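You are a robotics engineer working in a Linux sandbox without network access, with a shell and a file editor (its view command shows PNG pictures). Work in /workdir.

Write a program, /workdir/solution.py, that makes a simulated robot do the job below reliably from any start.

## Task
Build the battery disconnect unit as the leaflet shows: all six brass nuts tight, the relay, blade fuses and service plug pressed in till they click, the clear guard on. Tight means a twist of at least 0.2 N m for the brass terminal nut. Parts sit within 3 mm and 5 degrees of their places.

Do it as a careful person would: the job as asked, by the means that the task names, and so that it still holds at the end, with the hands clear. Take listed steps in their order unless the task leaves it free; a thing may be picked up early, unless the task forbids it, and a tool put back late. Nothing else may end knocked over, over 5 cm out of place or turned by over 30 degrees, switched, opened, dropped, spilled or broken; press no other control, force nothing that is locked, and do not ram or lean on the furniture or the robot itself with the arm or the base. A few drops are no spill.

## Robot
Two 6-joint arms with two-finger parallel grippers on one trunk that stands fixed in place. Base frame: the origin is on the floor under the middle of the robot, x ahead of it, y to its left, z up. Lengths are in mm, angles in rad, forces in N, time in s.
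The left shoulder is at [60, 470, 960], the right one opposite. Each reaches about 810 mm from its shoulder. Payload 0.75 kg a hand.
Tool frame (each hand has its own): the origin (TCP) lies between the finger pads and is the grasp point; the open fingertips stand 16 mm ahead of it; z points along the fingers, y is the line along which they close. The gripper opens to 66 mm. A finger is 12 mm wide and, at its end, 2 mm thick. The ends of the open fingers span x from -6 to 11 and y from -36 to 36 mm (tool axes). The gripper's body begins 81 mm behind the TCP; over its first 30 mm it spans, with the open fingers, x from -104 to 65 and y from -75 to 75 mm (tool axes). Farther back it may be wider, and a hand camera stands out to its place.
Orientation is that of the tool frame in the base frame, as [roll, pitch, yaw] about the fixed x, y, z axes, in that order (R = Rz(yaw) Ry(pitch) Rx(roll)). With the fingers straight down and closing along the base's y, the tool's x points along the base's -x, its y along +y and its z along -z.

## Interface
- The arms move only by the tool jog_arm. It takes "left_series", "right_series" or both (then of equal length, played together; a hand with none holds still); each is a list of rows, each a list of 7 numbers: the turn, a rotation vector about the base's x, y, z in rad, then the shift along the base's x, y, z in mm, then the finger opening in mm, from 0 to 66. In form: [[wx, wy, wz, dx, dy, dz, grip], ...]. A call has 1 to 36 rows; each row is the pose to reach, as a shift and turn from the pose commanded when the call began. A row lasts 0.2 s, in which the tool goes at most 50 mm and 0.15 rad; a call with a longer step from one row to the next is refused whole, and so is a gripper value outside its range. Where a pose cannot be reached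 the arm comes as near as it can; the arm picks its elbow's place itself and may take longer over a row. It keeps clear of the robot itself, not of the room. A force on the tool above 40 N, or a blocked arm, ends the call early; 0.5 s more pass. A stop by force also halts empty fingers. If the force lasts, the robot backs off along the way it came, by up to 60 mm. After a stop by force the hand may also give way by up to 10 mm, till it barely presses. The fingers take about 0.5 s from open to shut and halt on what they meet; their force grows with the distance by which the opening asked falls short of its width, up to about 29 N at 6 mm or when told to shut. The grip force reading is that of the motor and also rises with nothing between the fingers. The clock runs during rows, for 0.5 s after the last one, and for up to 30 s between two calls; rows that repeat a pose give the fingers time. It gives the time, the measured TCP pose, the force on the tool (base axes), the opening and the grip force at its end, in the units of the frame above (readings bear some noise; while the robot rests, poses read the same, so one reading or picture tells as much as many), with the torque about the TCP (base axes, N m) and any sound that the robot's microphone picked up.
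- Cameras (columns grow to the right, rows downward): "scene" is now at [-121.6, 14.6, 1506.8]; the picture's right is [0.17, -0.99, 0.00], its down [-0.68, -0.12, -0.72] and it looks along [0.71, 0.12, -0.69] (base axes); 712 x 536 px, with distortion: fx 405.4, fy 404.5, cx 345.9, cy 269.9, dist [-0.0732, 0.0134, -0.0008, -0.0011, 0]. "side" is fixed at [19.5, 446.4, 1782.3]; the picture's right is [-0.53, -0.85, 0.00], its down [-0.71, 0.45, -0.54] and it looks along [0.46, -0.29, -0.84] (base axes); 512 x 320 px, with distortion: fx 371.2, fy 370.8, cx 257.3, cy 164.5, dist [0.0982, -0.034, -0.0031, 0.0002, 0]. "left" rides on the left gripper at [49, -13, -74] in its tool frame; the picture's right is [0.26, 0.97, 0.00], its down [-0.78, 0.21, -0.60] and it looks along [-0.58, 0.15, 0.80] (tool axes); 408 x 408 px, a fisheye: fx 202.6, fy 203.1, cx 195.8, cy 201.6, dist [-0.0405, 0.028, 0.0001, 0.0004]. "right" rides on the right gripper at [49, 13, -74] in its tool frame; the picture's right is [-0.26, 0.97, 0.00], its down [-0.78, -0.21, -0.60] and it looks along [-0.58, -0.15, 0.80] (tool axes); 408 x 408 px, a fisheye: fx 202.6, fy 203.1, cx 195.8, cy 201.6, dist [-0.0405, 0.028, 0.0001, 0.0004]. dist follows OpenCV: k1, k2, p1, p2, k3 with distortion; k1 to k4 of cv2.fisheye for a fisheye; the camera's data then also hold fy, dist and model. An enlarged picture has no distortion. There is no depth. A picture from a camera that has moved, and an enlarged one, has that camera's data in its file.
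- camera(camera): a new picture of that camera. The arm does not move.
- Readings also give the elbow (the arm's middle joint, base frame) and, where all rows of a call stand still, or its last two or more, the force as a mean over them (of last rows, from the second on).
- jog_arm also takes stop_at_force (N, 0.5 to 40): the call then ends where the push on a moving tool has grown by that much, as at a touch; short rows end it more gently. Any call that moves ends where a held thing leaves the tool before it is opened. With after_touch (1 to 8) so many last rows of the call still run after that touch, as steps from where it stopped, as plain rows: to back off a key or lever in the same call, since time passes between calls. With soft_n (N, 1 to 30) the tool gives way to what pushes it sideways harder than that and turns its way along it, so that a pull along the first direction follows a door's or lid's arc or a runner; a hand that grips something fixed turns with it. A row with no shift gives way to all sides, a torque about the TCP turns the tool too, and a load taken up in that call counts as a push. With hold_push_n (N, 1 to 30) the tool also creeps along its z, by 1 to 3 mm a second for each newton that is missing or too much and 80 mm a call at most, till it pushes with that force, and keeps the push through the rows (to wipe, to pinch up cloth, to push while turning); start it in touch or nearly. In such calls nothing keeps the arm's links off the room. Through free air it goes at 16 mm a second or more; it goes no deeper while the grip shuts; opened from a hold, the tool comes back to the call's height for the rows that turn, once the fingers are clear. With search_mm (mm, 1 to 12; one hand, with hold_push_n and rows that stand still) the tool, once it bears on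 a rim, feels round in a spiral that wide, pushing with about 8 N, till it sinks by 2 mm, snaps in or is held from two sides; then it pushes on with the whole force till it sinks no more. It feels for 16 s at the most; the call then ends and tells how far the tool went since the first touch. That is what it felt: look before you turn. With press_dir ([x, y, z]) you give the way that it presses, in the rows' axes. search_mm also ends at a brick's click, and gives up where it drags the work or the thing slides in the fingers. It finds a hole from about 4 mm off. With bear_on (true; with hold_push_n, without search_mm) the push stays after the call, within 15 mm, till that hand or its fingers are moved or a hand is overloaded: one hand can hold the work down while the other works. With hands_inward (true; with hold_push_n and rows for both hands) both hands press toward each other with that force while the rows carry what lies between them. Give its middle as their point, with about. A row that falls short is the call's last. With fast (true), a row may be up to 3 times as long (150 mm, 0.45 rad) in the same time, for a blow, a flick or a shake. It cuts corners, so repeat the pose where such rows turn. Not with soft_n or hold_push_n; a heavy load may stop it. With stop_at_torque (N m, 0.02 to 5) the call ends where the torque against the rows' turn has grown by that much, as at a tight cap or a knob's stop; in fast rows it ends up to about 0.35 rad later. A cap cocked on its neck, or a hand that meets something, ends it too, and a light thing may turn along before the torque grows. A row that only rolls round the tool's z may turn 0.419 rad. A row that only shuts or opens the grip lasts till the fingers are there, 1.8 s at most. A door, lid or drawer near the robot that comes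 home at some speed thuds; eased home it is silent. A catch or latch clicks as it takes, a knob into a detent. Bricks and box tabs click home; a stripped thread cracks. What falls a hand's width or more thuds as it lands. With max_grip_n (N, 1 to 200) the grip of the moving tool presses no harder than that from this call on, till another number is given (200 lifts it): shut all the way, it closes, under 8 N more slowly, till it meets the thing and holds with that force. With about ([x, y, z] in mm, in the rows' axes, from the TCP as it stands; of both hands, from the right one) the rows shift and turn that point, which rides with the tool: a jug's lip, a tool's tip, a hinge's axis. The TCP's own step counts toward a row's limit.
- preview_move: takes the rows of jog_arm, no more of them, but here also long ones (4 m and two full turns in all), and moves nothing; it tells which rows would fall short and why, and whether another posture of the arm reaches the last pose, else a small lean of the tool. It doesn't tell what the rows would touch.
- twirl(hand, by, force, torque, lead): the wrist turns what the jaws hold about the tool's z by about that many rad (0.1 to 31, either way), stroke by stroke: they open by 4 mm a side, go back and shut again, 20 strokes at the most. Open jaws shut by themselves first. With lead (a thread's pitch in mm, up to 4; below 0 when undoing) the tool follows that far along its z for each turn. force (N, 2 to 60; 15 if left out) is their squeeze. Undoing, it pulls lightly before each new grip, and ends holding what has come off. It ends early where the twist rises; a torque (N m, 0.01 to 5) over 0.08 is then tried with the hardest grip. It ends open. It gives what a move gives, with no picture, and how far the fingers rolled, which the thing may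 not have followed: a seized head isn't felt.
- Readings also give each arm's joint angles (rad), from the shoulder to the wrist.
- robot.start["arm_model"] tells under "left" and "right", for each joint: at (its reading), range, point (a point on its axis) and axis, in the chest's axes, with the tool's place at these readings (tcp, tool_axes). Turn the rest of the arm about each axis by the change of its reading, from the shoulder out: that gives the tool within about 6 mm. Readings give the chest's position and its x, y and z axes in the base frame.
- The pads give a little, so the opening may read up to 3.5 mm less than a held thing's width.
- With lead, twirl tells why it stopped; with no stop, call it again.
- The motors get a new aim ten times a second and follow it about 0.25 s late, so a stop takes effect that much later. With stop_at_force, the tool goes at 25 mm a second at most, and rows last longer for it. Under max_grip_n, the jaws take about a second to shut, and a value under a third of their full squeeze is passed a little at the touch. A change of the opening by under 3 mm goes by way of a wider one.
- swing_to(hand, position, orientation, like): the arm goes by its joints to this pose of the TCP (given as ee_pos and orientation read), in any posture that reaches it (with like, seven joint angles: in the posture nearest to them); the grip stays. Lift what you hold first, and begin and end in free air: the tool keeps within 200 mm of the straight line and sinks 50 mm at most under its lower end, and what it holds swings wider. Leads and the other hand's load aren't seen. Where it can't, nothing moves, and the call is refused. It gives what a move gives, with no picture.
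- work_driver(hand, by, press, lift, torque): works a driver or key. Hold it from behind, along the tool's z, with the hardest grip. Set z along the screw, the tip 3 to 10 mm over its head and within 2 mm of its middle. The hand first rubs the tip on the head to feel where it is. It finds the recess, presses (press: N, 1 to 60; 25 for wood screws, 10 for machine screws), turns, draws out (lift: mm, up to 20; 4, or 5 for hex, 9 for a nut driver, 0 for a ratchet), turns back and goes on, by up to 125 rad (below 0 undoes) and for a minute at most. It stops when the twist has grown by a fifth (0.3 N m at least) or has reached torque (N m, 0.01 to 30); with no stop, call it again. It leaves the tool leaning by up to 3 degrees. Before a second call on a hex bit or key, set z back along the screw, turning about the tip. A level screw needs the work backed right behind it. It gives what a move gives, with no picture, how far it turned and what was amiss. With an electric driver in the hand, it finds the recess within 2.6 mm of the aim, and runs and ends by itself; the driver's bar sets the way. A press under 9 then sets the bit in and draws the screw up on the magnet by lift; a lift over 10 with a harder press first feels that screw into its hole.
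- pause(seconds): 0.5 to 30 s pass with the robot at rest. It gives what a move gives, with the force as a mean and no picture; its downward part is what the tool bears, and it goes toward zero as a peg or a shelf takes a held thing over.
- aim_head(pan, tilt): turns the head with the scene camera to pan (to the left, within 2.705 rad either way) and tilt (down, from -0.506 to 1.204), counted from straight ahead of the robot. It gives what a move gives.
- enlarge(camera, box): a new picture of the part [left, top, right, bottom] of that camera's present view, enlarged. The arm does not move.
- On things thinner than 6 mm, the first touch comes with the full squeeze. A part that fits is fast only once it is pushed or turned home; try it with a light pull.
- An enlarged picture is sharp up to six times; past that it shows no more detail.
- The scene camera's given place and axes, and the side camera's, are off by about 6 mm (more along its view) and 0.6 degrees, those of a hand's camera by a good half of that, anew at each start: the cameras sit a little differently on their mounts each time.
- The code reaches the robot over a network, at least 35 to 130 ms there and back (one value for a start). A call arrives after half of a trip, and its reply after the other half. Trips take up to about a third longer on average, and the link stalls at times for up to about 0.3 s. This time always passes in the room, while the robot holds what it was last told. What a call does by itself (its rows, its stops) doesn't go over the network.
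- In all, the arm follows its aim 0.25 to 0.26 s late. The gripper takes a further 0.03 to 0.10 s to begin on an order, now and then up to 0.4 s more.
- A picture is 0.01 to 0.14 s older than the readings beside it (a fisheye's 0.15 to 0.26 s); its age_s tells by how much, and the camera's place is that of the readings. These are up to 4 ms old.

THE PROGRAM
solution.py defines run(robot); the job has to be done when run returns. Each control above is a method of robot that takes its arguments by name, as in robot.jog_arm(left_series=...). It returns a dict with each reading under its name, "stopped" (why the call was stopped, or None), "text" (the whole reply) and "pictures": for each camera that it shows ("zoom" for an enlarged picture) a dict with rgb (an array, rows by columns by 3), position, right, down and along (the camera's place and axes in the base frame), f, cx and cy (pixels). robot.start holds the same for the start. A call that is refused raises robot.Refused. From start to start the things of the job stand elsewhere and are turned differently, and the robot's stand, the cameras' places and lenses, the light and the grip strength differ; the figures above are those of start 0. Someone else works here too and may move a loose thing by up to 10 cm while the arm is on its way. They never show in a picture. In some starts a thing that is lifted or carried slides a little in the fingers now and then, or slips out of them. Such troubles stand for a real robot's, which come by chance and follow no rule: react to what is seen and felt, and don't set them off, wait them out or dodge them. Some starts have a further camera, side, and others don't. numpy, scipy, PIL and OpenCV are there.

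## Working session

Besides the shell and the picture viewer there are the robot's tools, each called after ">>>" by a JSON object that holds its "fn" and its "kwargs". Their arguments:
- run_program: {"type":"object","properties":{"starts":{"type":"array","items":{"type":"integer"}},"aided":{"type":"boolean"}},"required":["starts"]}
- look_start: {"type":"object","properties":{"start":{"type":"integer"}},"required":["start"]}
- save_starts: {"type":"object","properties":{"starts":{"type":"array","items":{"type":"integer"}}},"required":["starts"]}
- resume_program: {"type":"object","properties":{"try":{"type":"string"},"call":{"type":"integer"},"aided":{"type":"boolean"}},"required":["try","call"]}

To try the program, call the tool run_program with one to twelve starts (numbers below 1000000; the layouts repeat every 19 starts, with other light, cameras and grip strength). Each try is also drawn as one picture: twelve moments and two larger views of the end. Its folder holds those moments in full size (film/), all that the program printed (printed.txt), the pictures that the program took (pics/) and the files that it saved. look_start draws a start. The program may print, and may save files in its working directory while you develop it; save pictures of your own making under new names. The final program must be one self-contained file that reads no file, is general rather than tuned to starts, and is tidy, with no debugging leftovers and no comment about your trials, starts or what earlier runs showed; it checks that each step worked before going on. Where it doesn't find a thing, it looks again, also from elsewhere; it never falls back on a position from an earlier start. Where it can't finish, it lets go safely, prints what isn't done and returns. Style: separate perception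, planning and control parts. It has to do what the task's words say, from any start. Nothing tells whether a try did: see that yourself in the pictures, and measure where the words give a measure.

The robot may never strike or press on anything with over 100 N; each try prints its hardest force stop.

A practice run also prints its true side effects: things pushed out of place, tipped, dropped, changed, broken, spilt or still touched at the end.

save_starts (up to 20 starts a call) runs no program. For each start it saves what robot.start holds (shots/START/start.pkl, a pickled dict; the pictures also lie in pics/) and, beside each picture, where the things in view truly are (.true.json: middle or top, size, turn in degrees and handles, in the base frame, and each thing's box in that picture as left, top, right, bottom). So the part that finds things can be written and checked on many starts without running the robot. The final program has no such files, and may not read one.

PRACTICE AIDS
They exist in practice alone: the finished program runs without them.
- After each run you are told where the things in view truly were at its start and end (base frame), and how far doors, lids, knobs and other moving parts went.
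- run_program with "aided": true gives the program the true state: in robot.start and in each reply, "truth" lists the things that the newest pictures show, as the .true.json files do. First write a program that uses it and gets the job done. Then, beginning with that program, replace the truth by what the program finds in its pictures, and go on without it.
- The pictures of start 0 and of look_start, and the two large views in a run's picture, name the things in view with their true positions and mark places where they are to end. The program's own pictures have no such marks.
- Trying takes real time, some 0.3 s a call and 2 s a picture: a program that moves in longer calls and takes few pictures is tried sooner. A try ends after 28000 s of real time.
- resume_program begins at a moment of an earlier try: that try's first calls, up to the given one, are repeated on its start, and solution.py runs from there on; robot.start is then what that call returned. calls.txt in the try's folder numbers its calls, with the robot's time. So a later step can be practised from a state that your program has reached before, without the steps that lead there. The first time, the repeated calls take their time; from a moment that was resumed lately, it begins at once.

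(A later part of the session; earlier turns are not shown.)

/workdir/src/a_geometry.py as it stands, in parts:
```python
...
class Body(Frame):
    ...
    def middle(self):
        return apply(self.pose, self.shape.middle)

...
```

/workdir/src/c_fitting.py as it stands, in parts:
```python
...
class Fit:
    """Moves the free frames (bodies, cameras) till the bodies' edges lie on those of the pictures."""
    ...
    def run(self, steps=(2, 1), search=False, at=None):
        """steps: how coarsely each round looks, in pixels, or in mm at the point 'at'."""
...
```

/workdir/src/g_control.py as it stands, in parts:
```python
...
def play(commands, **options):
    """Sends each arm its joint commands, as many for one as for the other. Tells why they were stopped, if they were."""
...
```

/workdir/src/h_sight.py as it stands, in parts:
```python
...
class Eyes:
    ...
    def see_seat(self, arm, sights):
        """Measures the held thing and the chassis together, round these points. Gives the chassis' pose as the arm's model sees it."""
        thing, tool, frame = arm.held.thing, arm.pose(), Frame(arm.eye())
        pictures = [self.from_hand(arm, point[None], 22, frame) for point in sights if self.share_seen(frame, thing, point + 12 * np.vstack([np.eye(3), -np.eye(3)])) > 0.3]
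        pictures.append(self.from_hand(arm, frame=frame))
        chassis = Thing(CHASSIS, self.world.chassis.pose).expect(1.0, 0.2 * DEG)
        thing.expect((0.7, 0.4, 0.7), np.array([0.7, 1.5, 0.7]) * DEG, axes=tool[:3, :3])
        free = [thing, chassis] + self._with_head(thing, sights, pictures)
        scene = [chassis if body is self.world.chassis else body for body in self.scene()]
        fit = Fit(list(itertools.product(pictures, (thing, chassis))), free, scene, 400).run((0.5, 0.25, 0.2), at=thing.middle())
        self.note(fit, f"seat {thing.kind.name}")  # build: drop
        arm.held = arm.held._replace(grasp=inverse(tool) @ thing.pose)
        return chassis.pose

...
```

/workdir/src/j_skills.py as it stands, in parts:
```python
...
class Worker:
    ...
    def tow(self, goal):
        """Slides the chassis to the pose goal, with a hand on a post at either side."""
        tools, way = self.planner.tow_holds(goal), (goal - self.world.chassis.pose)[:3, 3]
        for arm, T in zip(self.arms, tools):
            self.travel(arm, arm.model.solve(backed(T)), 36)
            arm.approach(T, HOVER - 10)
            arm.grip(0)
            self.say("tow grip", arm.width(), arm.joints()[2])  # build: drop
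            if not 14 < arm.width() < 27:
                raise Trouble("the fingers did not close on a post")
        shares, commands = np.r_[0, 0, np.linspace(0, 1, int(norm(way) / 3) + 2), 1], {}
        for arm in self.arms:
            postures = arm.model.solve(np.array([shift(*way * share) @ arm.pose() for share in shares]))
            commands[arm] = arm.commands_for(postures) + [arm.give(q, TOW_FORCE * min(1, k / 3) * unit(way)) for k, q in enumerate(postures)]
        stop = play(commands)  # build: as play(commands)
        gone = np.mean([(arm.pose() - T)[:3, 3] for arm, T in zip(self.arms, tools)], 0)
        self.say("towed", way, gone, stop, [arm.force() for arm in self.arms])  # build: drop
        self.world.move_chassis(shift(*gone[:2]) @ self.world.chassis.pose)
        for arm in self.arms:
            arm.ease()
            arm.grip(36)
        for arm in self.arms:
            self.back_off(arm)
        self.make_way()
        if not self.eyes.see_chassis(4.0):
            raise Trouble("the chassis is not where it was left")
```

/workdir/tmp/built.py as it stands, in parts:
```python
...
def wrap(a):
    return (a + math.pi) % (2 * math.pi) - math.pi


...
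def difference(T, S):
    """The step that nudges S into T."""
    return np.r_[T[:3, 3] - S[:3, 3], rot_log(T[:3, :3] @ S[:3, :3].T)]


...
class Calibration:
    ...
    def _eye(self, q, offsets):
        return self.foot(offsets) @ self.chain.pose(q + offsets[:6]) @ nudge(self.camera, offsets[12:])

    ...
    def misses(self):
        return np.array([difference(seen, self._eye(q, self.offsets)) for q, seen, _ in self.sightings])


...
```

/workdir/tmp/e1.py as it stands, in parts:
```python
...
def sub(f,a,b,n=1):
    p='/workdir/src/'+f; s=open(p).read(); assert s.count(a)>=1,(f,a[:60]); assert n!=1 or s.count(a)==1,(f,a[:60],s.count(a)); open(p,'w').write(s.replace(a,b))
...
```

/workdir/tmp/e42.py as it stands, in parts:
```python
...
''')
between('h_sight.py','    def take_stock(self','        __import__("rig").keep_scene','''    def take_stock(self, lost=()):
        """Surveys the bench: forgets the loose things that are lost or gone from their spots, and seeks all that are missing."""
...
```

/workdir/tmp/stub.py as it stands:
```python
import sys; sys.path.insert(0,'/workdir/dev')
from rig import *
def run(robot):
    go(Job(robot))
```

```bash
cd /workdir; cat src/i_holds.py src/i_planning.py
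```

```text
from h_sight import *  # build: drop

# ----------------------------------------------------------------------------
# Planning: how each thing can be held, and where it belongs
# ----------------------------------------------------------------------------

PINCH = np.array([3.0, 0.0, 11.0])      # where the pads bear, in the tool frame
HOVER = 42.0                            # a hand comes to a hold, and leaves it, from so far back
LIFT = 30.0                             # a thing is lifted straight up by so much
PITCH = 1.25                            # of the studs' thread
STROKE_STEP = 7.5                       # between the poses of a stroke (degrees)
NUT_OPENING = 34.0                      # how far the fingers open between two strokes

Grip = namedtuple("Grip", "centre axis width cost", defaults=[0.0])
# depth: how far the thing sinks in from where it first meets the chassis; sights: where it does so; entered: the depth that shows it is in.
Place = namedtuple("Place", "name kind pose depth sights entered clicks", defaults=[2.5, False])
# pick: the tool's pose in the thing's frame as the fingers shut; hold: the same once the thing has turned to the fingers.
Move = namedtuple("Move", "thing arm pick hold width opening goal final")
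# A thing of this kind, at this spot, was to be taken by this arm with its tool's axes so.
Attempt = namedtuple("Attempt", "kind spot arm axes")


def around(axis, start, degrees):
    return [rot_exp(axis * a * DEG) @ start for a in degrees]


GRIPS = {
    CONTACTOR: [Grip((0, 0, 38), axis, 41.4, 2 * axis[0] ** 2) for axis in around(UP, Y_AXIS, (0, -18, 18, -34, 34))]
    + [Grip((0, 0, z), axis, 41.4, cost) for axis in around(UP, Y_AXIS, range(0, 180, 15)) for z, cost in ((24, 2.0), (14, 4.0))],
    SENSOR: [Grip((0, 0, 2), Y_AXIS, 29.8), Grip((0, 0, 8), X_AXIS, 39.4, 0.8), Grip((0, 0, 0), UP, 22, 0.5)],
    MAIN_FUSE: [Grip((0, 0, 0), axis, 25.8) for axis in around(X_AXIS, Y_AXIS, range(0, 180, 12))] + [Grip((0, 0, z), X_AXIS, 51.6, 2.0) for z in (-11, 11)],
    NUT: [Grip((0, 0, 11.5), axis, 26.8) for axis in around(UP, X_AXIS, range(15, 180, 30))] + [Grip((0, 0, 8), UP, 16, 3.0)],
    BARRIER: [Grip((x, 0, 55), Y_AXIS, 3, abs(x) / 12) for x in (0, -20, 20, -35, 35)],
    RELAY: [Grip((0, 0, 27), axis, 27.7) for axis in (X_AXIS, Y_AXIS)],
    RESISTOR: [Grip((0, 0, 11), Y_AXIS, 15.8), Grip((0, 0, 11), X_AXIS, 47.8, 0.3), Grip((0, 0, 8.9), UP, 17.8, 0.5)],
    **{kind: [Grip((x, 0, 26), Y_AXIS, 28.7, abs(x) / 8) for x in (0, -2.4, 2.4, -4.4, 4.4)] + [Grip((0, 0, 27), X_AXIS, 7.2, 0.2)]
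       + [Grip((x, y, 16.9), UP, 33.8, 3.0 + abs(y) / 4) for x in (-3.6, 3.6) for y in (0, -7, 7)]
       + [Grip((x, 0, z), Y_AXIS, 28.7, 4.0) for x in (-4.4, 4.4) for z in (14, 33)] for kind in BLADE_FUSES},
    GUARD: [Grip((x, 0, 86), Y_AXIS, 16, abs(x) / 20) for x in (0, -14, 14)],
    PLUG: [Grip((0, 0, 48), X_AXIS, 13.8), Grip((0, 0, 48), Y_AXIS, 39.5), Grip((0, 0, 28), Y_AXIS, 47.6, 0.6), Grip((0, 0, 29), X_AXIS, 23.7, 0.3)],
}

RESTS = {
    CONTACTOR: UPRIGHT, SENSOR: UPRIGHT + ON_SIDE, NUT: UPRIGHT + ON_SIDE, BARRIER: [], RELAY: ON_FACE + ON_SIDE, RESISTOR: UPRIGHT + ON_SIDE,
    MAIN_FUSE: [rot_x(a * DEG) for a in range(0, 360, 60)], PLUG: UPRIGHT + ON_FACE, GUARD: UPRIGHT, **{kind: ON_FACE for kind in BLADE_FUSES},
}

BAR_ENDS = np.array([(-47.5, 0, 0), (47.5, 0, 0)])
BARS = [Place("back contactor", CONTACTOR, shift(47.5, POST_Y[1], FLOOR), 15.2, BAR_ENDS + 45 * UP),
        Place("front contactor", CONTACTOR, shift(47.5, POST_Y[0], FLOOR), 15.2, BAR_ENDS + 45 * UP),
        Place("main fuse", MAIN_FUSE, shift(-47.5, POST_Y[1], 64.5), 12.2, BAR_ENDS),
        Place("current sensor", SENSOR, shift(-47.5, POST_Y[0], 68.3), 12.2, BAR_ENDS - 4 * UP)]
NUTS = [Place(f"{row} {column} nut", NUT, shift(x, y, top - 8.9), 9.8, [6 * UP], 1.3)
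        for row, y in zip(("back", "front"), POST_Y[::-1]) for column, x, top in zip(("left", "middle", "right"), POST_X, STUD_TOP)]
PLATE = Place("barrier plate", BARRIER, shift(0, 36, FLOOR), 25.6, [(-108, 0, 0), (108, 0, 0)])
SMALL_PARTS = [Place("relay", RELAY, shift(-26, SOCKET_Y, 20.7), 10.8, [4 * UP], clicks=True),
               Place("resistor", RESISTOR, shift(-92.1, SOCKET_Y, FLOOR), 10.4, [(-30, 0, 0), (30, 0, 0)])]
SMALL_PARTS += [Place(kind.name, kind, shift(x, SOCKET_Y, 19.5), 12, [4 * UP], clicks=True) for kind, x in zip(BLADE_FUSES, FUSE_X.values())]
COVER = Place("guard", GUARD, shift(0, 36, FLOOR), 9.8, [(x, y, 10) for x in (-127, 127) for y in (-67, 67)])
SERVICE = Place("service plug", PLUG, shift(108, SOCKET_Y, 19.5), 16, [6 * UP], clicks=True)
PLACES = [*BARS, *NUTS, PLATE, *SMALL_PARTS, COVER, SERVICE]

PALM_POINTS = {side: shape.skin(12.0) for side, shape in PALM_SHAPES.items()}
FINGER_POINTS = FINGER_SHAPES[1].skin(5.0)
FINGER_MARGINS = (16 - FINGER_POINTS[:, 2]) / 45


def spread(poses, points):
    """The points as each of the poses carries them."""
    return np.asarray(points, np.float32) @ poses[..., :3, :3].swapaxes(-1, -2).astype(np.float32) + poses[..., None, :3, 3].astype(np.float32)


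def finger_frames(tools, openings):
    """The frames in which FINGER_POINTS give the two fingers of each tool."""
    frames = np.array([tools, tools * (1, -1, 1, 1)])
    frames[..., 3] += frames[..., 1] * np.asarray(openings)[..., None] / 2
    return frames


def backed(tools, by=HOVER):
    """Poses of the tool, drawn back along its fingers."""
    return tools @ shift(z=-by)


def clear_of(shape, tools, openings):
    """For each pose of the tool in a shape's frame: whether the hand keeps out of the shape."""
    parts = [*spread(finger_frames(tools, openings), FINGER_POINTS), *(spread(tools, points) for points in PALM_POINTS.values())]
    return np.array([shape.gap(points, 1.0).min() > 0 for points in np.concatenate(parts, 1)], bool)


def askew(tools, yaw, lean):
    """Poses of the tool, turned about their pinch: about the upright, and so that one finger goes lower than the other."""
    axes, result = unit(np.cross(tools[:, :3, 1], UP)), tools.copy()
    result[:, :3, :3] = rot_z(yaw * DEG) @ Rotation.from_rotvec(axes * lean * DEG).as_matrix() @ tools[:, :3, :3]
    result[:, :3, 3] += (tools - result)[:, :3, :3] @ PINCH + 0.1 * abs(lean) * UP
    return result


class Holds:
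    """The ways to hold a kind of thing: poses of the tool in the thing's frame, with the width between the fingers and a cost."""

    def __init__(self, kind):
        holds = []
        for grip in GRIPS[kind]:
            start = -UP if abs(grip.axis[2]) < 1e-6 else X_AXIS
            for z, y in itertools.product(around(grip.axis, start, np.arange(0, 360, 7.5)), (grip.axis, -grip.axis)):
                R = np.c_[np.cross(y, z), y, z]
                holds.append((make_pose(R, grip.centre - R @ PINCH), grip.width, grip.cost))
        poses, widths, costs = (np.array(column) for column in zip(*holds))
        clear = clear_of(kind.shape, poses, widths + 2)
        self.poses, self.widths, self.costs = poses[clear], widths[clear], costs[clear]


def from_above(tools):
    """Which poses of the tool point downward enough, with the fingers side by side."""
    return (tools[..., 2, 2] < -math.cos(56 * DEG)) & (np.abs(tools[..., 2, 1]) < math.sin(33 * DEG))


def slant_cost(tools):
    return (np.arccos(np.clip(-tools[..., 2, 2], -1, 1)) / (42 * DEG)) ** 2 + (tools[..., 2, 1] / 0.33) ** 2


def posture_cost(arm, tools, lift=LIFT, weight=0.0):
    """How awkward it is for the arm to hold its tool at these poses; inf where it can't, or can't lift it from there."""
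    q = arm.model.solve(tools)
    slack = np.minimum(joint_slack(q), joint_slack(arm.model.solve(shift(z=lift) @ tools)))
    stretch = (np.maximum(0, BENT + 0.25 - q[..., 2]) / 0.3) ** 2 + weight * (np.maximum(0, BENT + 0.1 - q[..., 2]) / 0.3) ** 2
    cost = slant_cost(tools) + 1.2 * np.exp(-np.abs(slack) / 0.05) + stretch
    return np.where(slack > 0.012, cost, np.inf)


class Relief:
    """The height of what stands on the bench, in cells of 1 mm, and the same grown sideways: it tells how far points keep from it."""

    CORNER, SIZE = np.array([150, -780], np.float32), (720, 1560)
    RADII = (0, 1, 2, 3, 5, 8, 14, 24, 40)

    def __init__(self, bodies, bench_z):
        height = np.full(self.SIZE[::-1], bench_z, np.float32)
        pieces = [apply(body.pose, piece.points) for body in bodies for piece in body.shape.pieces if piece.face is None]
        for points in sorted(pieces, key=lambda points: points[:, 2].max()):
            outline = cv2.convexHull(np.round(16 * (points[:, :2] - self.CORNER)).astype(np.int32))
            cv2.fillConvexPoly(height, outline, points[:, 2].max(), shift=4)
        self.grown = {0: height}
        for radius in range(1, self.RADII[-1] + 1):
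            height = cv2.dilate(height, cv2.getStructuringElement(cv2.MORPH_CROSS if radius % 2 else cv2.MORPH_RECT, (3, 3)))
            if radius in self.RADII:
                self.grown[radius] = height

    def cells(self, points):
        x, y = (np.clip(points[..., k] - self.CORNER[k] + 0.5, 0, self.SIZE[k] - 1).astype(np.int32) for k in (0, 1))
        return y * self.SIZE[0] + x

    def gap(self, poses, points, limit, margins=0.0):
        """For each pose: the least gap, less its margin, of the points that it carries; up to limit, and below 0 for a touch."""
        least = []
        for some in np.array_split(poses.reshape(-1, 4, 4), poses.size // 8000 + 1):
            carried = spread(some, points)
            cells, z = self.cells(carried).ravel(), carried[..., 2].ravel()
            gaps, near = np.full(len(z), -np.inf, np.float32), slice(None)
            for radius in self.RADII[min(np.searchsorted(self.RADII, limit + np.max(margins)), len(self.RADII) - 1)::-1]:
                gaps[near] = np.maximum(gaps[near], np.minimum(radius, z[near] - self.grown[radius].ravel()[cells[near]]))
                near = np.arange(len(z))[near][gaps[near] < radius]
            least.append((gaps.reshape(len(some), len(points)) - margins).min(1, initial=limit))
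        return np.concatenate(least).reshape(poses.shape[:-2])

    def palm_gap(self, arm, tools, limit):
        return self.gap(tools, PALM_POINTS[arm.side], limit, 4.0)

    def finger_gap(self, tools, openings, limit):
        return self.gap(finger_frames(tools, openings), FINGER_POINTS, limit, FINGER_MARGINS).min(0)

    def hand_gap(self, arm, tools, openings, limit):
        return np.minimum(self.palm_gap(arm, tools, limit), self.finger_gap(tools, openings, limit))

    def access(self, arm, tools, widths, plays):
        """What it costs to bring open fingers to these poses, inf where there is no room, and how wide they then open."""
        tools = shift(z=1.2) @ tools
        palm = np.minimum(self.palm_gap(arm, tools, 3.0), self.palm_gap(arm, backed(tools), 3.0))
        costs, openings = [], np.array([np.minimum(WIDEST, widths + 2 * play) for play in plays])
        shut = self.finger_gap(tools, widths + 3, 0.0) > -1.0
        for play, opening in zip(plays, openings):
            gap = np.minimum(palm, self.finger_gap(tools, opening, 3.0))
            costs.append(np.where(shut & (gap > 0.4), 0.3 * (3 - gap) + 0.1 * (plays[0] - play), np.inf))
        return np.min(costs, 0), np.choose(np.argmin(costs, 0), openings)

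    def room(self, points):
        """How far points lie from any thing or step of the ground."""
        level = self.grown[0]
        free = (self.grown[1] < level + 1) & (level < level.min() + MAT + 1)
        return cv2.distanceTransform(free.astype(np.uint8), cv2.DIST_L2, 3).ravel()[self.cells(points)]
from i_holds import *  # build: drop
from scipy.optimize import linear_sum_assignment  # build: import

# ----------------------------------------------------------------------------
# Planning: moves, regrasps and ways that keep clear of everything
# ----------------------------------------------------------------------------

# For each arm and hold: what it costs, how wide the fingers open for it, and the tool's pose.
Ways = namedtuple("Ways", "costs openings tools")
NO_PLAN = np.inf, None


def lies_in(thing, zone):
    return zone.shape.gap(apply(thing.pose, thing.shape.skin(5.0)), 1).min() < 0


class Planner:
    REGRASP = 3.0       # the cost of setting a thing down and taking it anew
    DEAR = 14.0         # a plan that costs more is worth a wider search

    def __init__(self, world, arms):
        self.world, self.arms = world, arms
        self.holds = functools.cache(Holds)

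    def relief(self, without=(), more=()):
        return Relief(self.world.bodies(without) + self.world.furniture + list(more), self.world.bench_z)

    def _ways(self, kind, tools, relief, plays, lift=LIFT):
        """The ways to bring a hand to these poses, one for each of a kind's holds. plays: how far off the fingers may stand."""
        holds, ways = self.holds(kind), Ways(*np.full((2, len(self.arms), len(tools)), np.inf), np.array([tools] * len(self.arms)))
        for arm, costs, openings in zip(self.arms, ways.costs, ways.openings):
            usable = from_above(tools)
            costs[usable] = posture_cost(arm, tools[usable], lift, kind.weight) + holds.costs[usable] / 2
            usable = np.isfinite(costs)
            extra, openings[usable] = relief.access(arm, tools[usable], holds.widths[usable], plays)
            costs[usable] += extra
        return ways

    def _starts(self, thing, relief, shunned, skewed):
        """The ways to take the thing where it lies, also askew if so told; those like a shunned attempt cost more."""
        holds = self.holds(thing.kind)
        best = self._ways(thing.kind, thing.pose @ holds.poses, relief, (6.0, 3.0))
        yaws = (0,) if thing.kind.level else (0, -15, 15, -30, 30)
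        for yaw, lean in list(itertools.product(yaws, (0, -10, 10, -20, 20)))[1:] if skewed else ():
            ways = self._ways(thing.kind, askew(thing.pose @ holds.poses, yaw, lean), relief, (9.0, 6.0))
            ways.costs[:] += 1 + math.hypot(yaw, lean) / 10
            better = ways.costs < best.costs
            better[better] = clear_of(thing.shape, inverse(thing.pose) @ ways.tools[better], ways.openings[better] - 3)
            for old, new in zip(best, ways):
                old[better] = new[better]
        for tried in (tried for tried in shunned if tried.kind is thing.kind and norm(tried.spot - thing.middle()) < 15):
            a = self.arms.index(tried.arm)
            best.costs[a, np.einsum("ij,hij->h", tried.axes, best.tools[a, :, :3, :3]) > 2.85] += 4
        return best

    def ends(self, place, chassis, relief):
        """For each arm and hold: what it costs to put a thing into its place with the chassis at this pose, and by which of its turns."""
        goals = np.array([chassis @ place.pose @ make_pose(turn) for turn in place.kind.turns])
        costs = np.array([self._ways(place.kind, T @ self.holds(place.kind).poses, relief, (3.0,), place.depth + 15).costs for T in goals])
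        return 1.3 * costs.min(0), goals[costs.argmin(0)]
< truncated lines 252-314 >
... """The cost of the cheapest move, under bound, that sets the thing down, and that move. onward: what it then costs to go on with each arm and hold."""
        relief, best = self.relief([thing] * (onward is not None), keep_off), NO_PLAN
        for rank, R in enumerate(self._faces(thing)):
            cost, way, rest = self._by_rest(thing, R, relief, starts.costs + 0.5 * (rank > 0), onward, min(bound, best[0]))
            if rest is not None:
                best = cost, self._move(thing, starts, way, rest, False)
        return best

    def putting_costs(self, arm, poses, anyhow=False):
        """What it costs the arm to put what it holds, as it holds it, at each of these poses; anyhow: only how far it is from being able to."""
        tools = poses @ inverse(arm.held.grasp)
        gaps = self.relief([arm.held.thing]).hand_gap(arm, shift(z=2) @ tools, arm.width() + 7, 1.0)
        if anyhow:
            return -np.minimum(joint_slack(arm.model.solve(tools)), 0.3) - gaps / 20
        return posture_cost(arm, tools, 20, arm.held.thing.kind.weight) + np.where(gaps > -2, 1 - gaps, np.inf)

    def goal_as_held(self, arm, place, anyhow=False):
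        """The least cost of putting the held thing into its place, and the pose on the chassis that has it."""
        goals = np.array([place.pose @ make_pose(turn) for turn in place.kind.turns])
        costs = self.putting_costs(arm, self.world.chassis.pose @ goals, anyhow)
        return costs.min(), goals[costs.argmin()]

    def put_away(self, arm, keep_off=()):
        """A pose in which the arm can set down what it holds, or None."""
        thing, best = arm.held.thing, NO_PLAN
        for R in self._faces(thing):
            poses, costs = self._rests(thing, R, self.relief([thing], keep_off), [[arm]])
            costs += self.putting_costs(arm, poses)
            if costs.min(initial=np.inf) < best[0]:
                best = costs.min(), poses[costs.argmin()]
        return best[1]

    def off_the_ground(self, thing, tool, opening):
        """The tool's pose at a thing, raised a little if the fingertips would else touch something."""
        poses = np.array([shift(z=z) @ tool for z in np.arange(0, 3.1, 0.5)])
        gaps = self.relief([thing]).finger_gap(poses, opening, 0.7)
        return poses[np.argmax(gaps > gaps.max() - 0.05)]

    def allotment(self, chassis):
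        """Which loose thing goes to which empty place, by the places' names, so that the ways are short."""
        filled, result = [thing.place.name for thing in self.world.things if thing.place], {}
        for kind in PARTS:
            places = [place for place in PLACES if place.kind is kind and place.name not in filled]
            things = [thing for thing in self.world.of_kind(kind) if not thing.place]
            places = places[:len(things)]
            far = np.array([norm(thing.middle() - (chassis @ place.pose)[:3, 3]) for place in places for thing in things])
            result.update({places[p].name: things[t] for p, t in zip(*linear_sum_assignment(far.reshape(len(places), len(things)) ** 2))})
        return result

    @staticmethod
    def _faces(thing):
        """The ways in which the thing can lie, the nearest to its present one first."""
        faces = sorted(RESTS[thing.kind], key=lambda R: -R[2] @ thing.pose[2, :3])
        return faces if not faces or faces[0][2] @ thing.pose[2, :3] > 0.8 else [levelled(thing.pose[:3, :3])] + faces

    @staticmethod
    def _lying(kind, R):
        """The pose in which a thing turned by R rests on the origin."""
        return make_pose(R, -np.r_[(R @ kind.shape.middle)[:2], (kind.shape.hull @ R[2]).min()])

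    def _rests(self, thing, R, relief, reachers, most=900):
        """Poses in which the thing, turned by R and any yaw, would lie level and clear, and their costs. reachers: lists of arms, of which one each should be near."""
        spots = apply(self.world.bench, np.stack(np.meshgrid(np.arange(-540, 541, 20.0), np.arange(-180, 201, 20.0), [0.0]), -1).reshape(-1, 3))
        spots[:, 2], room = self.world.ground(spots), relief.room(spots)
        costs = np.maximum(0, 50 - room) / 30 + np.linalg.norm(spots - thing.middle(), axis=1) / 600 + 0.5 * ~self.world.on_bench(spots, 50)
        far = sum(np.maximum(0, np.min([np.linalg.norm((spots - arm.chain.shoulder)[:, :2], axis=1) for arm in arms], 0) - 500) for arms in reachers)
        chosen = np.array([k for k in np.argsort(costs + far / 60) if room[k] > 18], int)
        turned = np.array([self._lying(thing.kind, rot_z(a * DEG) @ R) for a in range(0, 360, 15)])
        outline = spread(turned, thing.shape.skin(max(6.0, thing.shape.radius / 10)))
        feet = outline[:, outline[0, :, 2] < MAT + 3]
        poses, pose_costs = [], []
        for k in chosen:
            clear = (relief.grown[8].ravel()[relief.cells(outline + spots[k])] < spots[k, 2] + np.maximum(1, outline[..., 2] - 8)).all(1)
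            borne = (relief.grown[0].ravel()[relief.cells(1.15 * feet + spots[k])] > spots[k, 2] - 1) & self.world.on_bench(feet + spots[k], 12)
            poses += list(shift(*spots[k]) @ turned[clear & borne.all(1)])
            pose_costs += [costs[k]] * (len(poses) - len(pose_costs))
            if len(poses) > most:
                break
        return np.array(poses).reshape(-1, 4, 4), np.array(pose_costs)

    def _by_rest(self, thing, R, relief, first, last, bound):
        """The cheapest rest, under bound, at which a hold of those in first gives way to one in last: its cost, that first hold, and its pose."""
        kind, holds, best = thing.kind, self.holds(thing.kind), (bound, None, None)
        (plain, slant), stages = self._at_rest(kind, R), []
        for ways in (first,) if last is None else (first, last):
            options = []
            for arm, costs in zip(self.arms, ways + plain):
                order = [h for h in np.argsort(costs + slant)[:70] if costs[h] + slant[h] < bound]
                options += [(arm, holds.poses[order], costs[order])] if order else []
            if not options:
                return best
            stages.append(options)
        poses, costs = self._rests(thing, R, relief, [[arm for arm, _, _ in options] for options in stages])
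        hopes = costs + sum(np.min([(posture_cost(arm, poses[:, None] @ grasps, LIFT, kind.weight) + own).min(1) for arm, grasps, own in options], 0) for options in stages)
        for k in np.argsort(hopes)[:30]:
            if hopes[k] < best[0] - 0.15:
                there = self._ways(kind, poses[k] @ holds.poses, relief, (4.5,)).costs
                cost = costs[k] + (first + there).min() + (0 if last is None else (last + there).min())
                if cost < best[0]:
                    best = cost, (first + there).argmin(), poses[k]
        return best

    def chassis_goal(self):
        """Where the arms reach all of the chassis: drawn up to the bench's front edge."""
        corners = apply(inverse(self.world.bench), self.world.chassis.corners())
        return shift(*self.world.bench[:3, 1] * (BENCH_Y[0] - corners[:, 1].min())) @ self.world.chassis.pose

    def foreseen(self, chassis, places):
        """The relief of the bare bench with the chassis at this pose and these places filled."""
        bodies = [Body(CHASSIS.shape, chassis)] + [Body(place.kind.shape, chassis @ place.pose) for place in places]
        return Relief(bodies + self.world.trays + self.world.furniture, self.world.bench_z)

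    def staging_move(self, thing, ends, lane, shunned=()):
        """Before the chassis fills the lane, the one place that both arms reach well: a move that takes the thing
        out of the lane, or over to the arm that has to fit it. None if there is no need or no way."""
        onward = self._with_regrasp(thing.kind, ends)
        if lies_in(thing, lane):
            return self.aside(thing, [lane], shunned, onward) or self.aside(thing, [lane], shunned)
        near, fitting = self._starts(thing, self.relief([thing]), (), False).costs.min(1), ends.min(1)
        near = near if near.min() < np.inf else np.array([norm(thing.middle() - arm.chain.shoulder) / 10 for arm in self.arms])
        if (near + fitting).min() > near.min() + fitting.min() + 4.5:
            onward[fitting.argmax()] = np.inf
            return self.aside(thing, (), shunned, onward)
        return None

    def lane(self, goal):
        """The room that the chassis needs on its way to goal."""
        corners = np.vstack([apply(T, CHASSIS.shape.hull * (1.06, 1.06, 1)) for T in (self.world.chassis.pose, goal)])
        outline = cv2.boxPoints(cv2.minAreaRect(corners[:, :2].astype(np.float32)))
        return Body(Shape([Piece([(*xy, self.world.bench_z + z) for xy in outline for z in (-5, FLOOR)], "clear")]), np.eye(4))

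    def tow_holds(self, goal):
        """Poses in which the two hands hold a post each, well apart, and can draw the chassis to goal."""
        chassis, options = self.world.chassis, []
        others = [piece for piece in chassis.shape.pieces if piece.points[:, 2].max() < 45 and piece.points[:, 2].min() < FLOOR + 1]
        turns = np.array([rot_z(yaw * DEG) @ rot_y(tilt * DEG) @ rot_x(math.pi) for yaw in range(0, 360, 10) for tilt in range(-45, 46, 5)])
        posts = [Body(Shape([drum(x, y, (FLOOR, STUD_TOP[0]), 24.3, "white")]), chassis.pose) for x in POST_X for y in POST_Y]
        for post in posts:
            relief, centre = self.relief([chassis], [Body(Shape(others), chassis.pose)] + [p for p in posts if p is not post]), post.middle()
            tools = np.array([make_pose(R, centre - 3 * UP - R @ PINCH) for R in turns])
            row = []
            for arm in self.arms:
                costs = posture_cost(arm, tools) + posture_cost(arm, goal @ inverse(chassis.pose) @ tools)
                costs += (np.maximum(0, 1.6 - arm.model.solve(tools)[:, 2]) / 0.25) ** 2 + np.where(relief.hand_gap(arm, tools, 36, 3.0) > 2, 0, np.inf)
                row.append((costs.min(), tools[costs.argmin()], centre))
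            options.append(row)
        pairs = [(left[0] + right[0] + max(0, 180 - (left[2] - right[2])[1]) / 30, left[1], right[1])
                 for (left, _), (_, right) in itertools.permutations(options, 2) if (left[2] - right[2])[1] > 55]
        cost, *tools = min(pairs, key=lambda pair: pair[0])
        if cost == np.inf:
            raise Trouble("the hands can't get hold of the chassis")
        return tools

    def strokes(self, nut, centre):
        """The best way to turn a nut whose place is at this point: the arm, and the tool's poses through a stroke, about the point."""
        relief, best, yaws = self.relief([nut]), (np.inf, None, None), np.array([make_pose(rot_z(a * DEG)) for a in np.arange(0, -720, -STROKE_STEP)])
        for arm, tilt in itertools.product(self.arms, np.array([0, 10, -10, 17, -17, 24, -24, 31, -31, 38, -38, 45, -45]) * DEG):
            R = rot_y(tilt) @ rot_x(math.pi)
            poses = yaws @ make_pose(R, (0, 0, 12) - R @ PINCH)
            q, high = (arm.model.solve(shift(*centre + z * UP) @ poses) for z in (0, 12))
            usable = (np.minimum(joint_slack(q), joint_slack(high)) > 0.03) & (high[:, 2] > 0.8)
            usable[1:] &= np.abs(np.diff(q[:, 5])) < 1
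            usable[usable] = relief.hand_gap(arm, shift(*centre) @ poses[usable] @ shift(PINCH[0] * (tilt == 0)), NUT_OPENING, 3.0) > 0.4
            for first, last in np.flatnonzero(np.diff(np.r_[False, usable, False])).reshape(-1, 2):
                cost = (10 / max(last - first - 1, 0.1) + (0.4 if tilt == 0 else 1)) * (1 + tilt ** 2)
                if last - first > 2 and cost < best[0]:
                    best = cost, arm, poses[first:last]
        if best[1] is None:
            raise Trouble("no arm has room to turn the nut")
        return best[1:]

    @staticmethod
    def lifted(arm, q, height, drawn_in=0):
        """A posture like q with the tool at least so high, and drawn in toward the shoulder by so much, or as the arm's length needs."""
        T = arm.model.pose(q)
        inward = unit((arm.chain.shoulder - T[:3, 3]) * (1, 1, 0))
        for pull in range(drawn_in, 200, 10):
            result = arm.model.solve(shift(*pull * inward + max(0, height - T[2, 3]) * UP) @ T)
            if joint_slack(result) > min(0.02, joint_slack(q) - 0.01) and result[2] > BENT and abs(result[5] - q[5]) < 1:
                return result
        return q

    def route(self, arm, goal, opening, held=None):
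        """Joint waypoints from where the arm is to the posture goal, as low as is clear."""
        start, relief, best = arm.joints(), self.relief(held[:1] if held else ()), (-np.inf, None)
        lowest = max(arm.model.pose(q)[2, 3] for q in (start, goal))
        for rise, pull in [(None, 0)] + sorted(itertools.product((0, 30, 60, 100, 150, 210), (0, 60, 120)), key=sum):
            ups = [self.lifted(arm, q, lowest + rise, by) for q, by in ((start, 0), (start, pull), (goal, pull), (goal, 0)) if rise is not None]
            samples, way = [start], [0.0]
            for corner in ups + [goal]:
                step = arm.chain.jacobian((samples[-1] + corner) / 2) @ (corner - samples[-1])
                length = norm(step[:3]) + 100 * norm(step[3:])
                count = math.ceil(length / 10)
                samples += list(np.linspace(samples[-1], corner, count + 1)[1:])
                way += list(np.linspace(way[-1], way[-1] + length, count + 1)[1:])
            tools, way = np.array([arm.model.pose(q) for q in samples]), np.array(way)
            gaps = relief.hand_gap(arm, tools, opening, 14.0)
            if held:
                gaps = np.minimum(gaps, relief.gap(tools @ held[1], held[0].shape.skin(6.0), 14.0))
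            spare = (gaps - np.minimum(12.0, np.minimum(gaps[0] - 3 + way / 12, gaps[-1] - 3 + (way[-1] - way) / 12))).min()
            best = max(best, (spare, samples[1:] or [goal]), key=lambda option: option[0])
            if spare >= 0:
                break
        if best[0] < -9:
            raise Trouble(f"no clear way for the {arm.side} arm")
        return best[1]

    def lookouts(self, arm, target, count=60):
        """Postures, well clear of everything, from which the hand's camera sees a point."""
        random, tools = np.random.default_rng(0), []
        for _ in range(3000):
            point = target + (random.uniform(-220, 20), -arm.chain.sign * random.uniform(-60, 260), random.uniform(100, 150))
            heading = math.atan2(*(point - arm.chain.shoulder)[1::-1]) + random.uniform(-0.9, 0.9)
            T = make_pose(tool_axes(random.uniform(0, 0.9), heading, random.uniform(-math.pi, math.pi)), point)
            tools += [T] * bool(unit(apply(inverse(T @ arm.model.mount()), target))[2] > 0.85)
        tools = np.array(tools)
        q = arm.model.solve(tools)
        return list(q[(joint_slack(q) > 0.08) & (q[:, 2] > BENT - 0.1) & (self.relief().hand_gap(arm, tools, WIDEST, 36.0) > 30)][:count])
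```

```bash
cd /workdir; cat tmp/p1.py tmp/lg.sh tmp/e1.py dev/rig.py; cat src/head.txt
```

```text
from offline import *
H=functools.cache(Holds)
def tl(T): return '%.0f'%(180-tilt_of(T)/DEG)
def doit(P,thing,move,goal=None):
    arm=move.arm; out=''; other=move.thing is not thing; thing=move.thing
    for a in P.arms:
        if a is not arm: a.q=Worker.rest_posture(a)
    try:
        q=arm.model.solve(backed(thing.pose@move.pick)); P.route(arm,q,move.opening); arm.q=arm.model.solve(shift(z=30)@thing.pose@move.pick)
        q2=arm.model.solve(shift(z=30)@move.goal@move.hold); r=P.route(arm,q2,move.width,(thing,inverse(move.hold))); arm.q=arm.model.solve(backed(move.goal@move.hold))
    except Trouble as e: out='!ROUTE'
    e=min(arm.model.solve(T)[2] for T in (thing.pose@move.pick,move.goal@move.hold))
    out=arm.side[0].upper()+tl(thing.pose@move.pick)+'>'+tl(move.goal@move.hold)+('(q%.2f)'%e if e<0.95 else '')+('*' if norm(move.pick-move.hold)>1e-6 else '')+out
    thing.pose=move.goal; return ('['+thing.kind.name[:6]+']' if other else '')+out
ORDER=[*BARS,*NUTS,PLATE,*SMALL_PARTS,COVER,SERVICE]
def nm(place): return ''.join(x[:2] if ' ' in place.name else x[:4] for x in place.name.split())
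def simulate(W,quiet=False):
    arms=[FakeArm(s) for s in SIDES]; P=Planner(W,arms); P.holds=H
    goal=P.chassis_goal(); lane=P.lane(goal); log=[]; pairs={}; count=0
    from scipy.optimize import linear_sum_assignment
    for kind in PARTS:
        ps=[p for p in ORDER if p.kind is kind]; ts=W.of_kind(kind)
        if ts:
            D=np.array([[norm(t.middle()-(goal@p.pose)[:3,3])**2 for t in ts] for p in ps])
            for i,j in zip(*linear_sum_assignment(D)): pairs[ps[i].name]=ts[j]
    def inl(t): return lane.shape.gap(apply(t.pose,t.shape.skin(5.0)),1).min()<0
    for place in sorted([p for p in ORDER if p.name in pairs],key=lambda p:not inl(pairs[p.name])):
        t=pairs[place.name]; ends=P.ends(place,goal,P.foreseen(goal,ORDER[:ORDER.index(place)]))[0]; s=''
        for k in range(4):
            m=P.staging_move(t,ends,lane)
            if not m: break
            s+=doit(P,t,m)+' '; count+=1
        if inl(t): s+='INLANE'
        if s.count('>')>2 or 'IN' in s or '*' in s or '!' in s: log.append('A'+nm(place)+' '+s.strip())
    try:
        tools=P.tow_holds(goal); log.append('tow %.2f'%min(a.model.solve(T)[2] for a,T in zip(arms,tools)))
    except Trouble: log.append('tow FAIL')
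    W.chassis.pose=goal
    for place in ORDER:
        s=nm(place)+' '
        if place.name not in pairs: continue
        t=pairs[place.name]; G=goal@place.pose; worst=0
        for k in range(5):
            m=P.next_move(t,place); worst=max(worst,P.cost)
            if not m: s+='FAIL'; break
            s+='%.0f:'%P.cost+doit(P,t,m)+' '; count+=1
            if m.final: break
        t.pose=G; t.place=place
        if place.kind is NUT:
            try: a,ps=P.strokes(t,G[:3,3]); s+=f'{a.side[0]}{len(ps)}@{tl(ps[0])}'; worst=max(worst,9*(len(ps)<9))
            except Trouble: s+='STROKEFAIL'; worst=99
        if worst>(8.5 if 'blade' not in place.name else 11) or '!' in s: log.append(s.strip())
    return f'moves {count} '+'|'.join(log)
if __name__=='__main__':
    for n in map(int,sys.argv[1:]):
        t0=time.process_time(); r=simulate(world(n)); print(n,'%.0fs'%(time.process_time()-t0),r)
#!/bin/bash
# usage: lg.sh RUN [starts]  -> troubles with their step
r=$1; shift
for d in $(if [ $# -gt 0 ]; then for s in $@; do echo runs/${r}_start$s; done; else ls -d runs/${r}_start*; fi); do echo "## $d"; awk '/\] ==/{step=$0; shown=0} /^Trouble|^Giving|^Not done|^The disc|^rss|CRASH|Error|did not fit|   ! .*(limit|left the|thud|block|crack)/{ if(!shown){print step; shown=1}; getline nx; if ($0 ~ /^Trouble/) print "  ",substr($0,10,90),substr(nx,1,index(nx,"]")); else {print "  ",substr($0,1,130); if (nx ~ /^Trouble|^Not done|^rss/) print "  ",substr(nx,1,130)} }' $d/printed.txt; done
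import re
def sub(f,a,b,n=1):
    p='/workdir/src/'+f; s=open(p).read(); assert s.count(a)>=1,(f,a[:60]); assert n!=1 or s.count(a)==1,(f,a[:60],s.count(a)); open(p,'w').write(s.replace(a,b))
def between(f,a,b,new):
    p='/workdir/src/'+f; s=open(p).read(); i=s.index(a); j=s.index(b,i+1) if b else len(s); open(p,'w').write(s[:i]+new+s[j:])
"""helpers for experiments with the real modules"""
import sys,pickle,time,os,glob,io
sys.path[:0]=['/workdir/dev','/workdir/src','/workdir/tmp']
try:
    from k_job import *
except ModuleNotFoundError:
    from j_skills import *
from viz import overlay,label,sheet,plot
np.set_printoptions(precision=2,suppress=True,linewidth=200)
K=np.r_[1,1,1,57.3,57.3,57.3]
def things(r):
    t=r['truth']; return t['things'] if isinstance(t,dict) else t
def _named():
    N={}
    for k in [CHASSIS,*TRAYS,*PARTS]: N['kind '+k.name]=k; N['shape '+k.name]=k.shape
    for p in PLACES: N['place '+p.name]=p
    N['none']=None; N['deck']=DECK; N['leaflet']=LEAFLET; N['tub']=TUB
    return N
class _P(pickle.Pickler):
    def persistent_id(self,o): return 'none' if isinstance(o,(Fit,Picture)) else self.ids.get(id(o))
class _U(pickle.Unpickler):
    def persistent_load(self,n): return self.named[n]
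def checkpoint(w,tag):
    for t in w.world.things+[w.world.chassis]: t.debug=None
    w.eyes.last=None
    N=_named(); N['robot']=w.link.robot; N['holds']=w.planner.holds
    with open(f'ck_{w.link.calls:04d}_{tag}.pkl','wb') as f:
        p=_P(f); p.ids={id(v):k for k,v in N.items() if v is not None}; p.dump(w)
def restore(robot,path):
    w=_restore(robot,path)
    for a in w.arms: a.way=np.where(a.way>0,1.,-1.)
    w.link.__dict__.setdefault("sounds",[])
    return w
def _restore(robot,path):
    path=sorted(glob.glob(path if path[0]=='/' else '/workdir/runs/'+path))[-1]
    with open(path,'rb') as f:
        u=_U(f); u.named=_named(); u.named['robot']=robot; u.named['holds']=functools.cache(Holds); w=u.load()
    if robot is not None and 'left_ee_pos' in robot.start:
        d=max(norm(np.array(robot.start[s+'_ee_pos'])-w.link.readings[s+'_ee_pos']) for s in SIDES)
        if d>0.3: print('RESTORE differs',d)
    return w
_n=[0]
def show(fit,tag,size=360,bodies=None):
    """saves the overlays of a fit"""
    ims=[]
    for pic in dict.fromkeys(p for p,b in fit.pairs):
        bs=[b for p,b in fit.pairs if p is pic]
        ims.append(label(overlay(pic,bs,fit.scene(pic),size,'all',most=500),tag+' '+' '.join('%.2f/%d'%fit.quality(b,pic) for b in bs[:3])))
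    _n[0]+=1; cv2.imwrite(f'f{_n[0]:03d}_{tag.split()[0]}.jpg',np.hstack(ims)[...,::-1])
def snap(pics,tag,size=400):
    ims=[label(cv2.resize(p.rgb,(int(size*p.size[0]/p.size[1]),size),interpolation=cv2.INTER_AREA),tag) for p in pics]
    _n[0]+=1; cv2.imwrite(f'f{_n[0]:03d}_{tag.split()[0]}.jpg',np.hstack(ims)[...,::-1])
def keep_scene(pic,eyes):
    _n[0]+=1; k=1400/pic.size[0]; im=cv2.resize(np.minimum(pic.rgb,255).astype(np.uint8),None,fx=k,fy=k,interpolation=cv2.INTER_AREA)
    for t in eyes.world.things:
        cv2.polylines(im,[cv2.convexHull((pic.project(t.corners())*k).astype(np.int32))],True,(0,255,255) if t.place else (255,0,255),1)
    cv2.imwrite(f'f{_n[0]:03d}_stock.jpg',im[...,::-1])
def start_number(): return int(os.getcwd().split('start')[-1])
def go(w):
    import resource,traceback
    try: w.run()
    except Exception: traceback.print_exc(file=sys.stdout); print('CRASH')
    print('rss',resource.getrusage(0).ru_maxrss//1024,'cpu %.0f'%time.process_time()); print('\n'*3+' '*2500)

# ---- logging of moves (dev only)
LOG=[]
def _patch():
    follow,confirm=Arm.follow,Arm.confirm
    def f(s,targets,opening=None,**o):
        q0=s.joints(); held=s.held; r=None
        try:
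            r=follow(s,targets,opening,**o); return r
        finally:
            LOG.append(dict(call=s.link.calls,side=s.side,q0=q0,target=np.array(targets[-1]),n=len(targets),command=np.array(s.command),way=s.way.copy(),q=s.joints(),held=held and held.thing.kind.name,
                grasp=held and held.grasp,force=s.force(),stop=r,who=[sys._getframe(k).f_code.co_name for k in (1,2,3)]))
    def c(s,T,within):
        d=difference(T,s.pose())
        if norm(d[:3])>min(within,3.0): print('   miss',sys._getframe(1).f_code.co_name,sys._getframe(2).f_code.co_name,d*K,'q',s.joints(),'dq',1e3*(s.model.solve(T)-s.joints()),'way',s.way,'F',s.force())
        return confirm(s,T,within)
    Arm.follow,Arm.confirm=f,c
_patch()
_go=go
def go(w):
    _go(w); pickle.dump(LOG,open('log.pkl','wb'))
"""Builds the battery disconnect unit as its leaflet shows.

Perception fits models of the parts to the edges and colours in the cameras' pictures.
Planning chooses holds, regrasps and clear ways for the two arms.
Control takes the soft arms to where they truly are wanted, and checks each step.
"""
```

```bash
cd /workdir; sed -n 58,125p src/i_planning.py; grep -n "misses\|def wrap\|wrap(" src/*.py | head; (./py tmp/p1.py 10 11 12 > tmp/o1.txt 2>&1 &) ; ./py tmp/p1.py 13 14 16; sleep 20; cat tmp/o1.txt
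```

```text
        goals = np.array([chassis @ place.pose @ make_pose(turn) for turn in place.kind.turns])
        costs = np.array([self._ways(place.kind, T @ self.holds(place.kind).poses, relief, (3.0,), place.depth + 15).costs for T in goals])
        return 1.3 * costs.min(0), goals[costs.argmin(0)]

    def _at_rest(self, kind, R):
        """For each arm and hold: about what it costs on the bare bench, when a thing lies turned by R."""
        holds, costs = self.holds(kind), np.full((len(self.arms), len(self.holds(kind).poses)), np.inf)
        tools = shift(500, 0, self.world.bench_z) @ self._lying(kind, R) @ holds.poses
        usable, bare = from_above(tools), Relief([], self.world.bench_z)
        for arm, row in zip(self.arms, costs):
            row[usable] = holds.costs[usable] / 2 + bare.access(arm, tools[usable], holds.widths[usable], (4.5,))[0]
        return costs, slant_cost(tools)

    def _with_regrasp(self, kind, ends):
        """The costs of ends, where the same arm may set the thing down once more on the way."""
        options = [ends]
        for R in RESTS[kind]:
            there = sum(self._at_rest(kind, R))
            options.append(there + (there + ends).min(1, keepdims=True) + self.REGRASP + 1)
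        return np.min(options, 0)

    def _move(self, thing, starts, way, goal, final):
        holds, (a, h) = self.holds(thing.kind), np.unravel_index(way, starts.costs.shape)
        return Move(thing, self.arms[a], inverse(thing.pose) @ starts.tools[a, h], holds.poses[h], holds.widths[h], starts.openings[a, h], goal, final)

    def _chain(self, thing, place, shunned, ignored=()):
        """The cost of the cheapest chain of moves that takes the thing to its place, and the first of them."""
        relief = self.relief([thing, *ignored])
        ends, goals = self.ends(place, self.world.chassis.pose, relief)
        for skewed in (False, True):
            starts = self._starts(thing, relief, shunned, skewed)
            direct = starts.costs + ends
            best = direct.min(), self._move(thing, starts, direct.argmin(), goals.reshape(-1, 4, 4)[direct.argmin()], True)
            for regrasps in (1, 2):
                if best[0] > regrasps * (self.REGRASP + 2):
                    onward = ends if regrasps == 1 else self._with_regrasp(thing.kind, ends)
                    cost, move = self._to_rest(thing, starts, onward, bound=best[0] - self.REGRASP)
                    best = (cost + self.REGRASP, move) if move else best
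            if best[0] < self.DEAR:
                break
        return best if best[0] < np.inf else NO_PLAN

    def next_move(self, thing, place, shunned=()):
        """The next move toward having the thing in its place, which may be to take another one out of the way; or None."""
        cost, move = self._chain(thing, place, shunned)
        self.cost = cost  # build: drop
        if cost > self.DEAR:
            centres = np.array([thing.middle(), apply(self.world.chassis.pose @ place.pose, thing.shape.middle)])
            apart = {other: np.linalg.norm(centres - other.middle(), axis=1).min() for other in self.world.things if other is not thing and not other.place}
            near = sorted((other for other in apart if apart[other] < 170 + other.shape.radius), key=apart.get)
            for count in range(1, len(near) + 1):
                if self._chain(thing, place, shunned, near[:count])[0] < cost - 2 * self.REGRASP:
                    zones = [Body(Shape([drum(x, y, span(self.world.bench_z, 2 * FLOOR), 320, "clear")]), np.eye(4)) for x, y, _ in centres]
                    return self.aside(near[count - 1], zones, shunned) or move
        return move or self.aside(thing, (), shunned)

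    def aside(self, thing, keep_off, shunned, onward=None):
        """A move that sets the thing down somewhere else with room, or None."""
        relief, best = self.relief([thing]), NO_PLAN
        for skewed in (False, True):
            if best[0] > self.DEAR:
                best = self._to_rest(thing, self._starts(thing, relief, shunned, skewed), onward, keep_off)
        return best[1]

    def _to_rest(self, thing, starts, onward, keep_off=(), bound=np.inf):
        """The cost of the cheapest move, under bound, that sets the thing down, and that move. onward: what it then costs to go on with each arm and hold."""
        relief, best = self.relief([thing] * (onward is not None), keep_off), NO_PLAN
        for rank, R in enumerate(self._faces(thing)):
src/a_geometry.py:50:def wrap(a):
src/b_kinematics.py:127:    def misses(self):
src/j_skills.py:67:        self.say("calibrated", len(arm.model.sightings), np.abs(arm.model.misses()[:, :3]).max(1))  # build: drop
13 15s moves 22 tow 1.47
14 14s moves 27 tow 1.32|balenu 10:L14>15 3:L54>37 l46@0
16 24s moves 27 tow 1.32|baco 13:R53>52 2:R38>37|yeblfu 15:R3>30 8:R38>52|grblfu FAIL|blblfu inf:[servic]R0>0 4:R45>45
10 26s moves 34 Afrco R32>30(q0.75)* L0>0|tow 1.29|balenu 3:L37>37 l7@45|resi 18:L29>30(q0.73) 7:L38>52 1:L15>15|blblfu 13:L38>38 6:L52>37
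11 16s moves 27 tow 1.25|yeblfu 13:R39>52 4:R45>45
12 13s moves 25 tow 1.34|sepl 13:R23>22(q0.75) 3:R45>45
```

```bash
cd /workdir; sed -n 48,53p src/a_geometry.py; sed -n 120,128p src/b_kinematics.py; cat > tmp/ed.py <<'EOF'
from e1 import *
sub('j_skills.py',"        stop = play(commands)  # build: as play(commands)\n","        play(commands)\n")
sub('j_skills.py','way, gone, stop, [arm','way, gone, [arm')
sub('h_sight.py','''        fit = Fit(list(itertools.product(pictures, (thing, chassis))), free, scene, 400).run((0.5, 0.25, 0.2), at=thing.middle())
''','''        fit = Fit(list(itertools.product(pictures, (thing, chassis))), free, scene, 400)
        fit.run((0.5, 0.25, 0.2), at=thing.middle())
''')
EOF
cd tmp && python3 ed.py; cd ..; grep -n "def run" -A25 src/c_fitting.py | head -40
```

```text
def wrap(a):
    return (a + math.pi) % (2 * math.pi) - math.pi


                expected, J = self._slopes(angles)
                miss = difference(seen, expected)
                weight = weight / (1 + doubting * (miss @ weight @ miss) / 15)
                H, b = H + J.T @ weight @ J, b + J.T @ weight @ miss
            self.covariance = np.linalg.inv(H)
            self.offsets = self.offsets + self.covariance @ b

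    def misses(self):
        return np.array([difference(seen, self._eye(q, self.offsets)) for q, seen, _ in self.sightings])
205:    def run(self, steps=(2, 1), search=False, at=None):
206-        """steps: how coarsely each round looks, in pixels, or in mm at the point 'at'."""
207-        for k, step in enumerate(steps):
208-            pixels = {p: step if at is None else max(1, round(step * p.focal[0] / norm(at - p.pose[:3, 3]))) for p, _ in self.pairs}
209-            self.edges = [e for e in (Edges(p, b, self.scene(p), pixels[p], self.most) for p, b in self.pairs) if e.count]
210-            if not self.edges:
211-                break
212-            searched = search and k == 0
213-            if searched:
214-                self._search()
215-            self._descend((5, 3, 2) if searched else (12, 8, 5, 3, 2) if k == 0 else (6, 4, 2.5, 2))
216-        return self
217-
218-    def quality(self, body=None, picture=None):
219-        """The share of edge points that were found, and how many there are."""
220-        chosen = [e.support() for e in self.edges if body in (None, e.body) and picture in (None, e.picture)]
221-        found, total = np.sum(chosen, 0) if chosen else (0, 0)
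222-        return found / max(total, 1e-6), total
223-
224-    def _jacobian(self, edges):
225-        points, g = edges.gradients()
226-        J = np.zeros((edges.count, len(self.prior)))
227-        for k, frame in enumerate(self.free):
228-            sign = (frame is edges.body) - (frame is edges.picture.frame)
229-            if sign:
230-                J[:, 6 * k:6 * k + 6] = sign * np.c_[g, np.cross(points - frame.pose[:3, 3], g)]
```

```bash
cd /workdir; cat > tmp/ed.py <<'EOF'
from e1 import *
sub('a_geometry.py','''def wrap(a):
    return (a + math.pi) % (2 * math.pi) - math.pi


''','')
sub('b_kinematics.py','''    def misses(self):
        return np.array([difference(seen, self._eye(q, self.offsets)) for q, seen, _ in self.sightings])''','''    def misses(self):  # build: drop
        return np.array([difference(seen, self._eye(q, self.offsets)) for q, seen, _ in self.sightings])  # build: drop''')
EOF
cd tmp && python3 ed.py; cd ..; grep -n "wrap" src/*.py dev/*.py | head -3; python3 dev/build.py tmp/built.py; cp tmp/stub.py solution.py; rm -rf old/src_036; cp -r src old/src_036
```

```text
never used: []
suspect: []
tmp/built.py 2767 lines, longest 172
```

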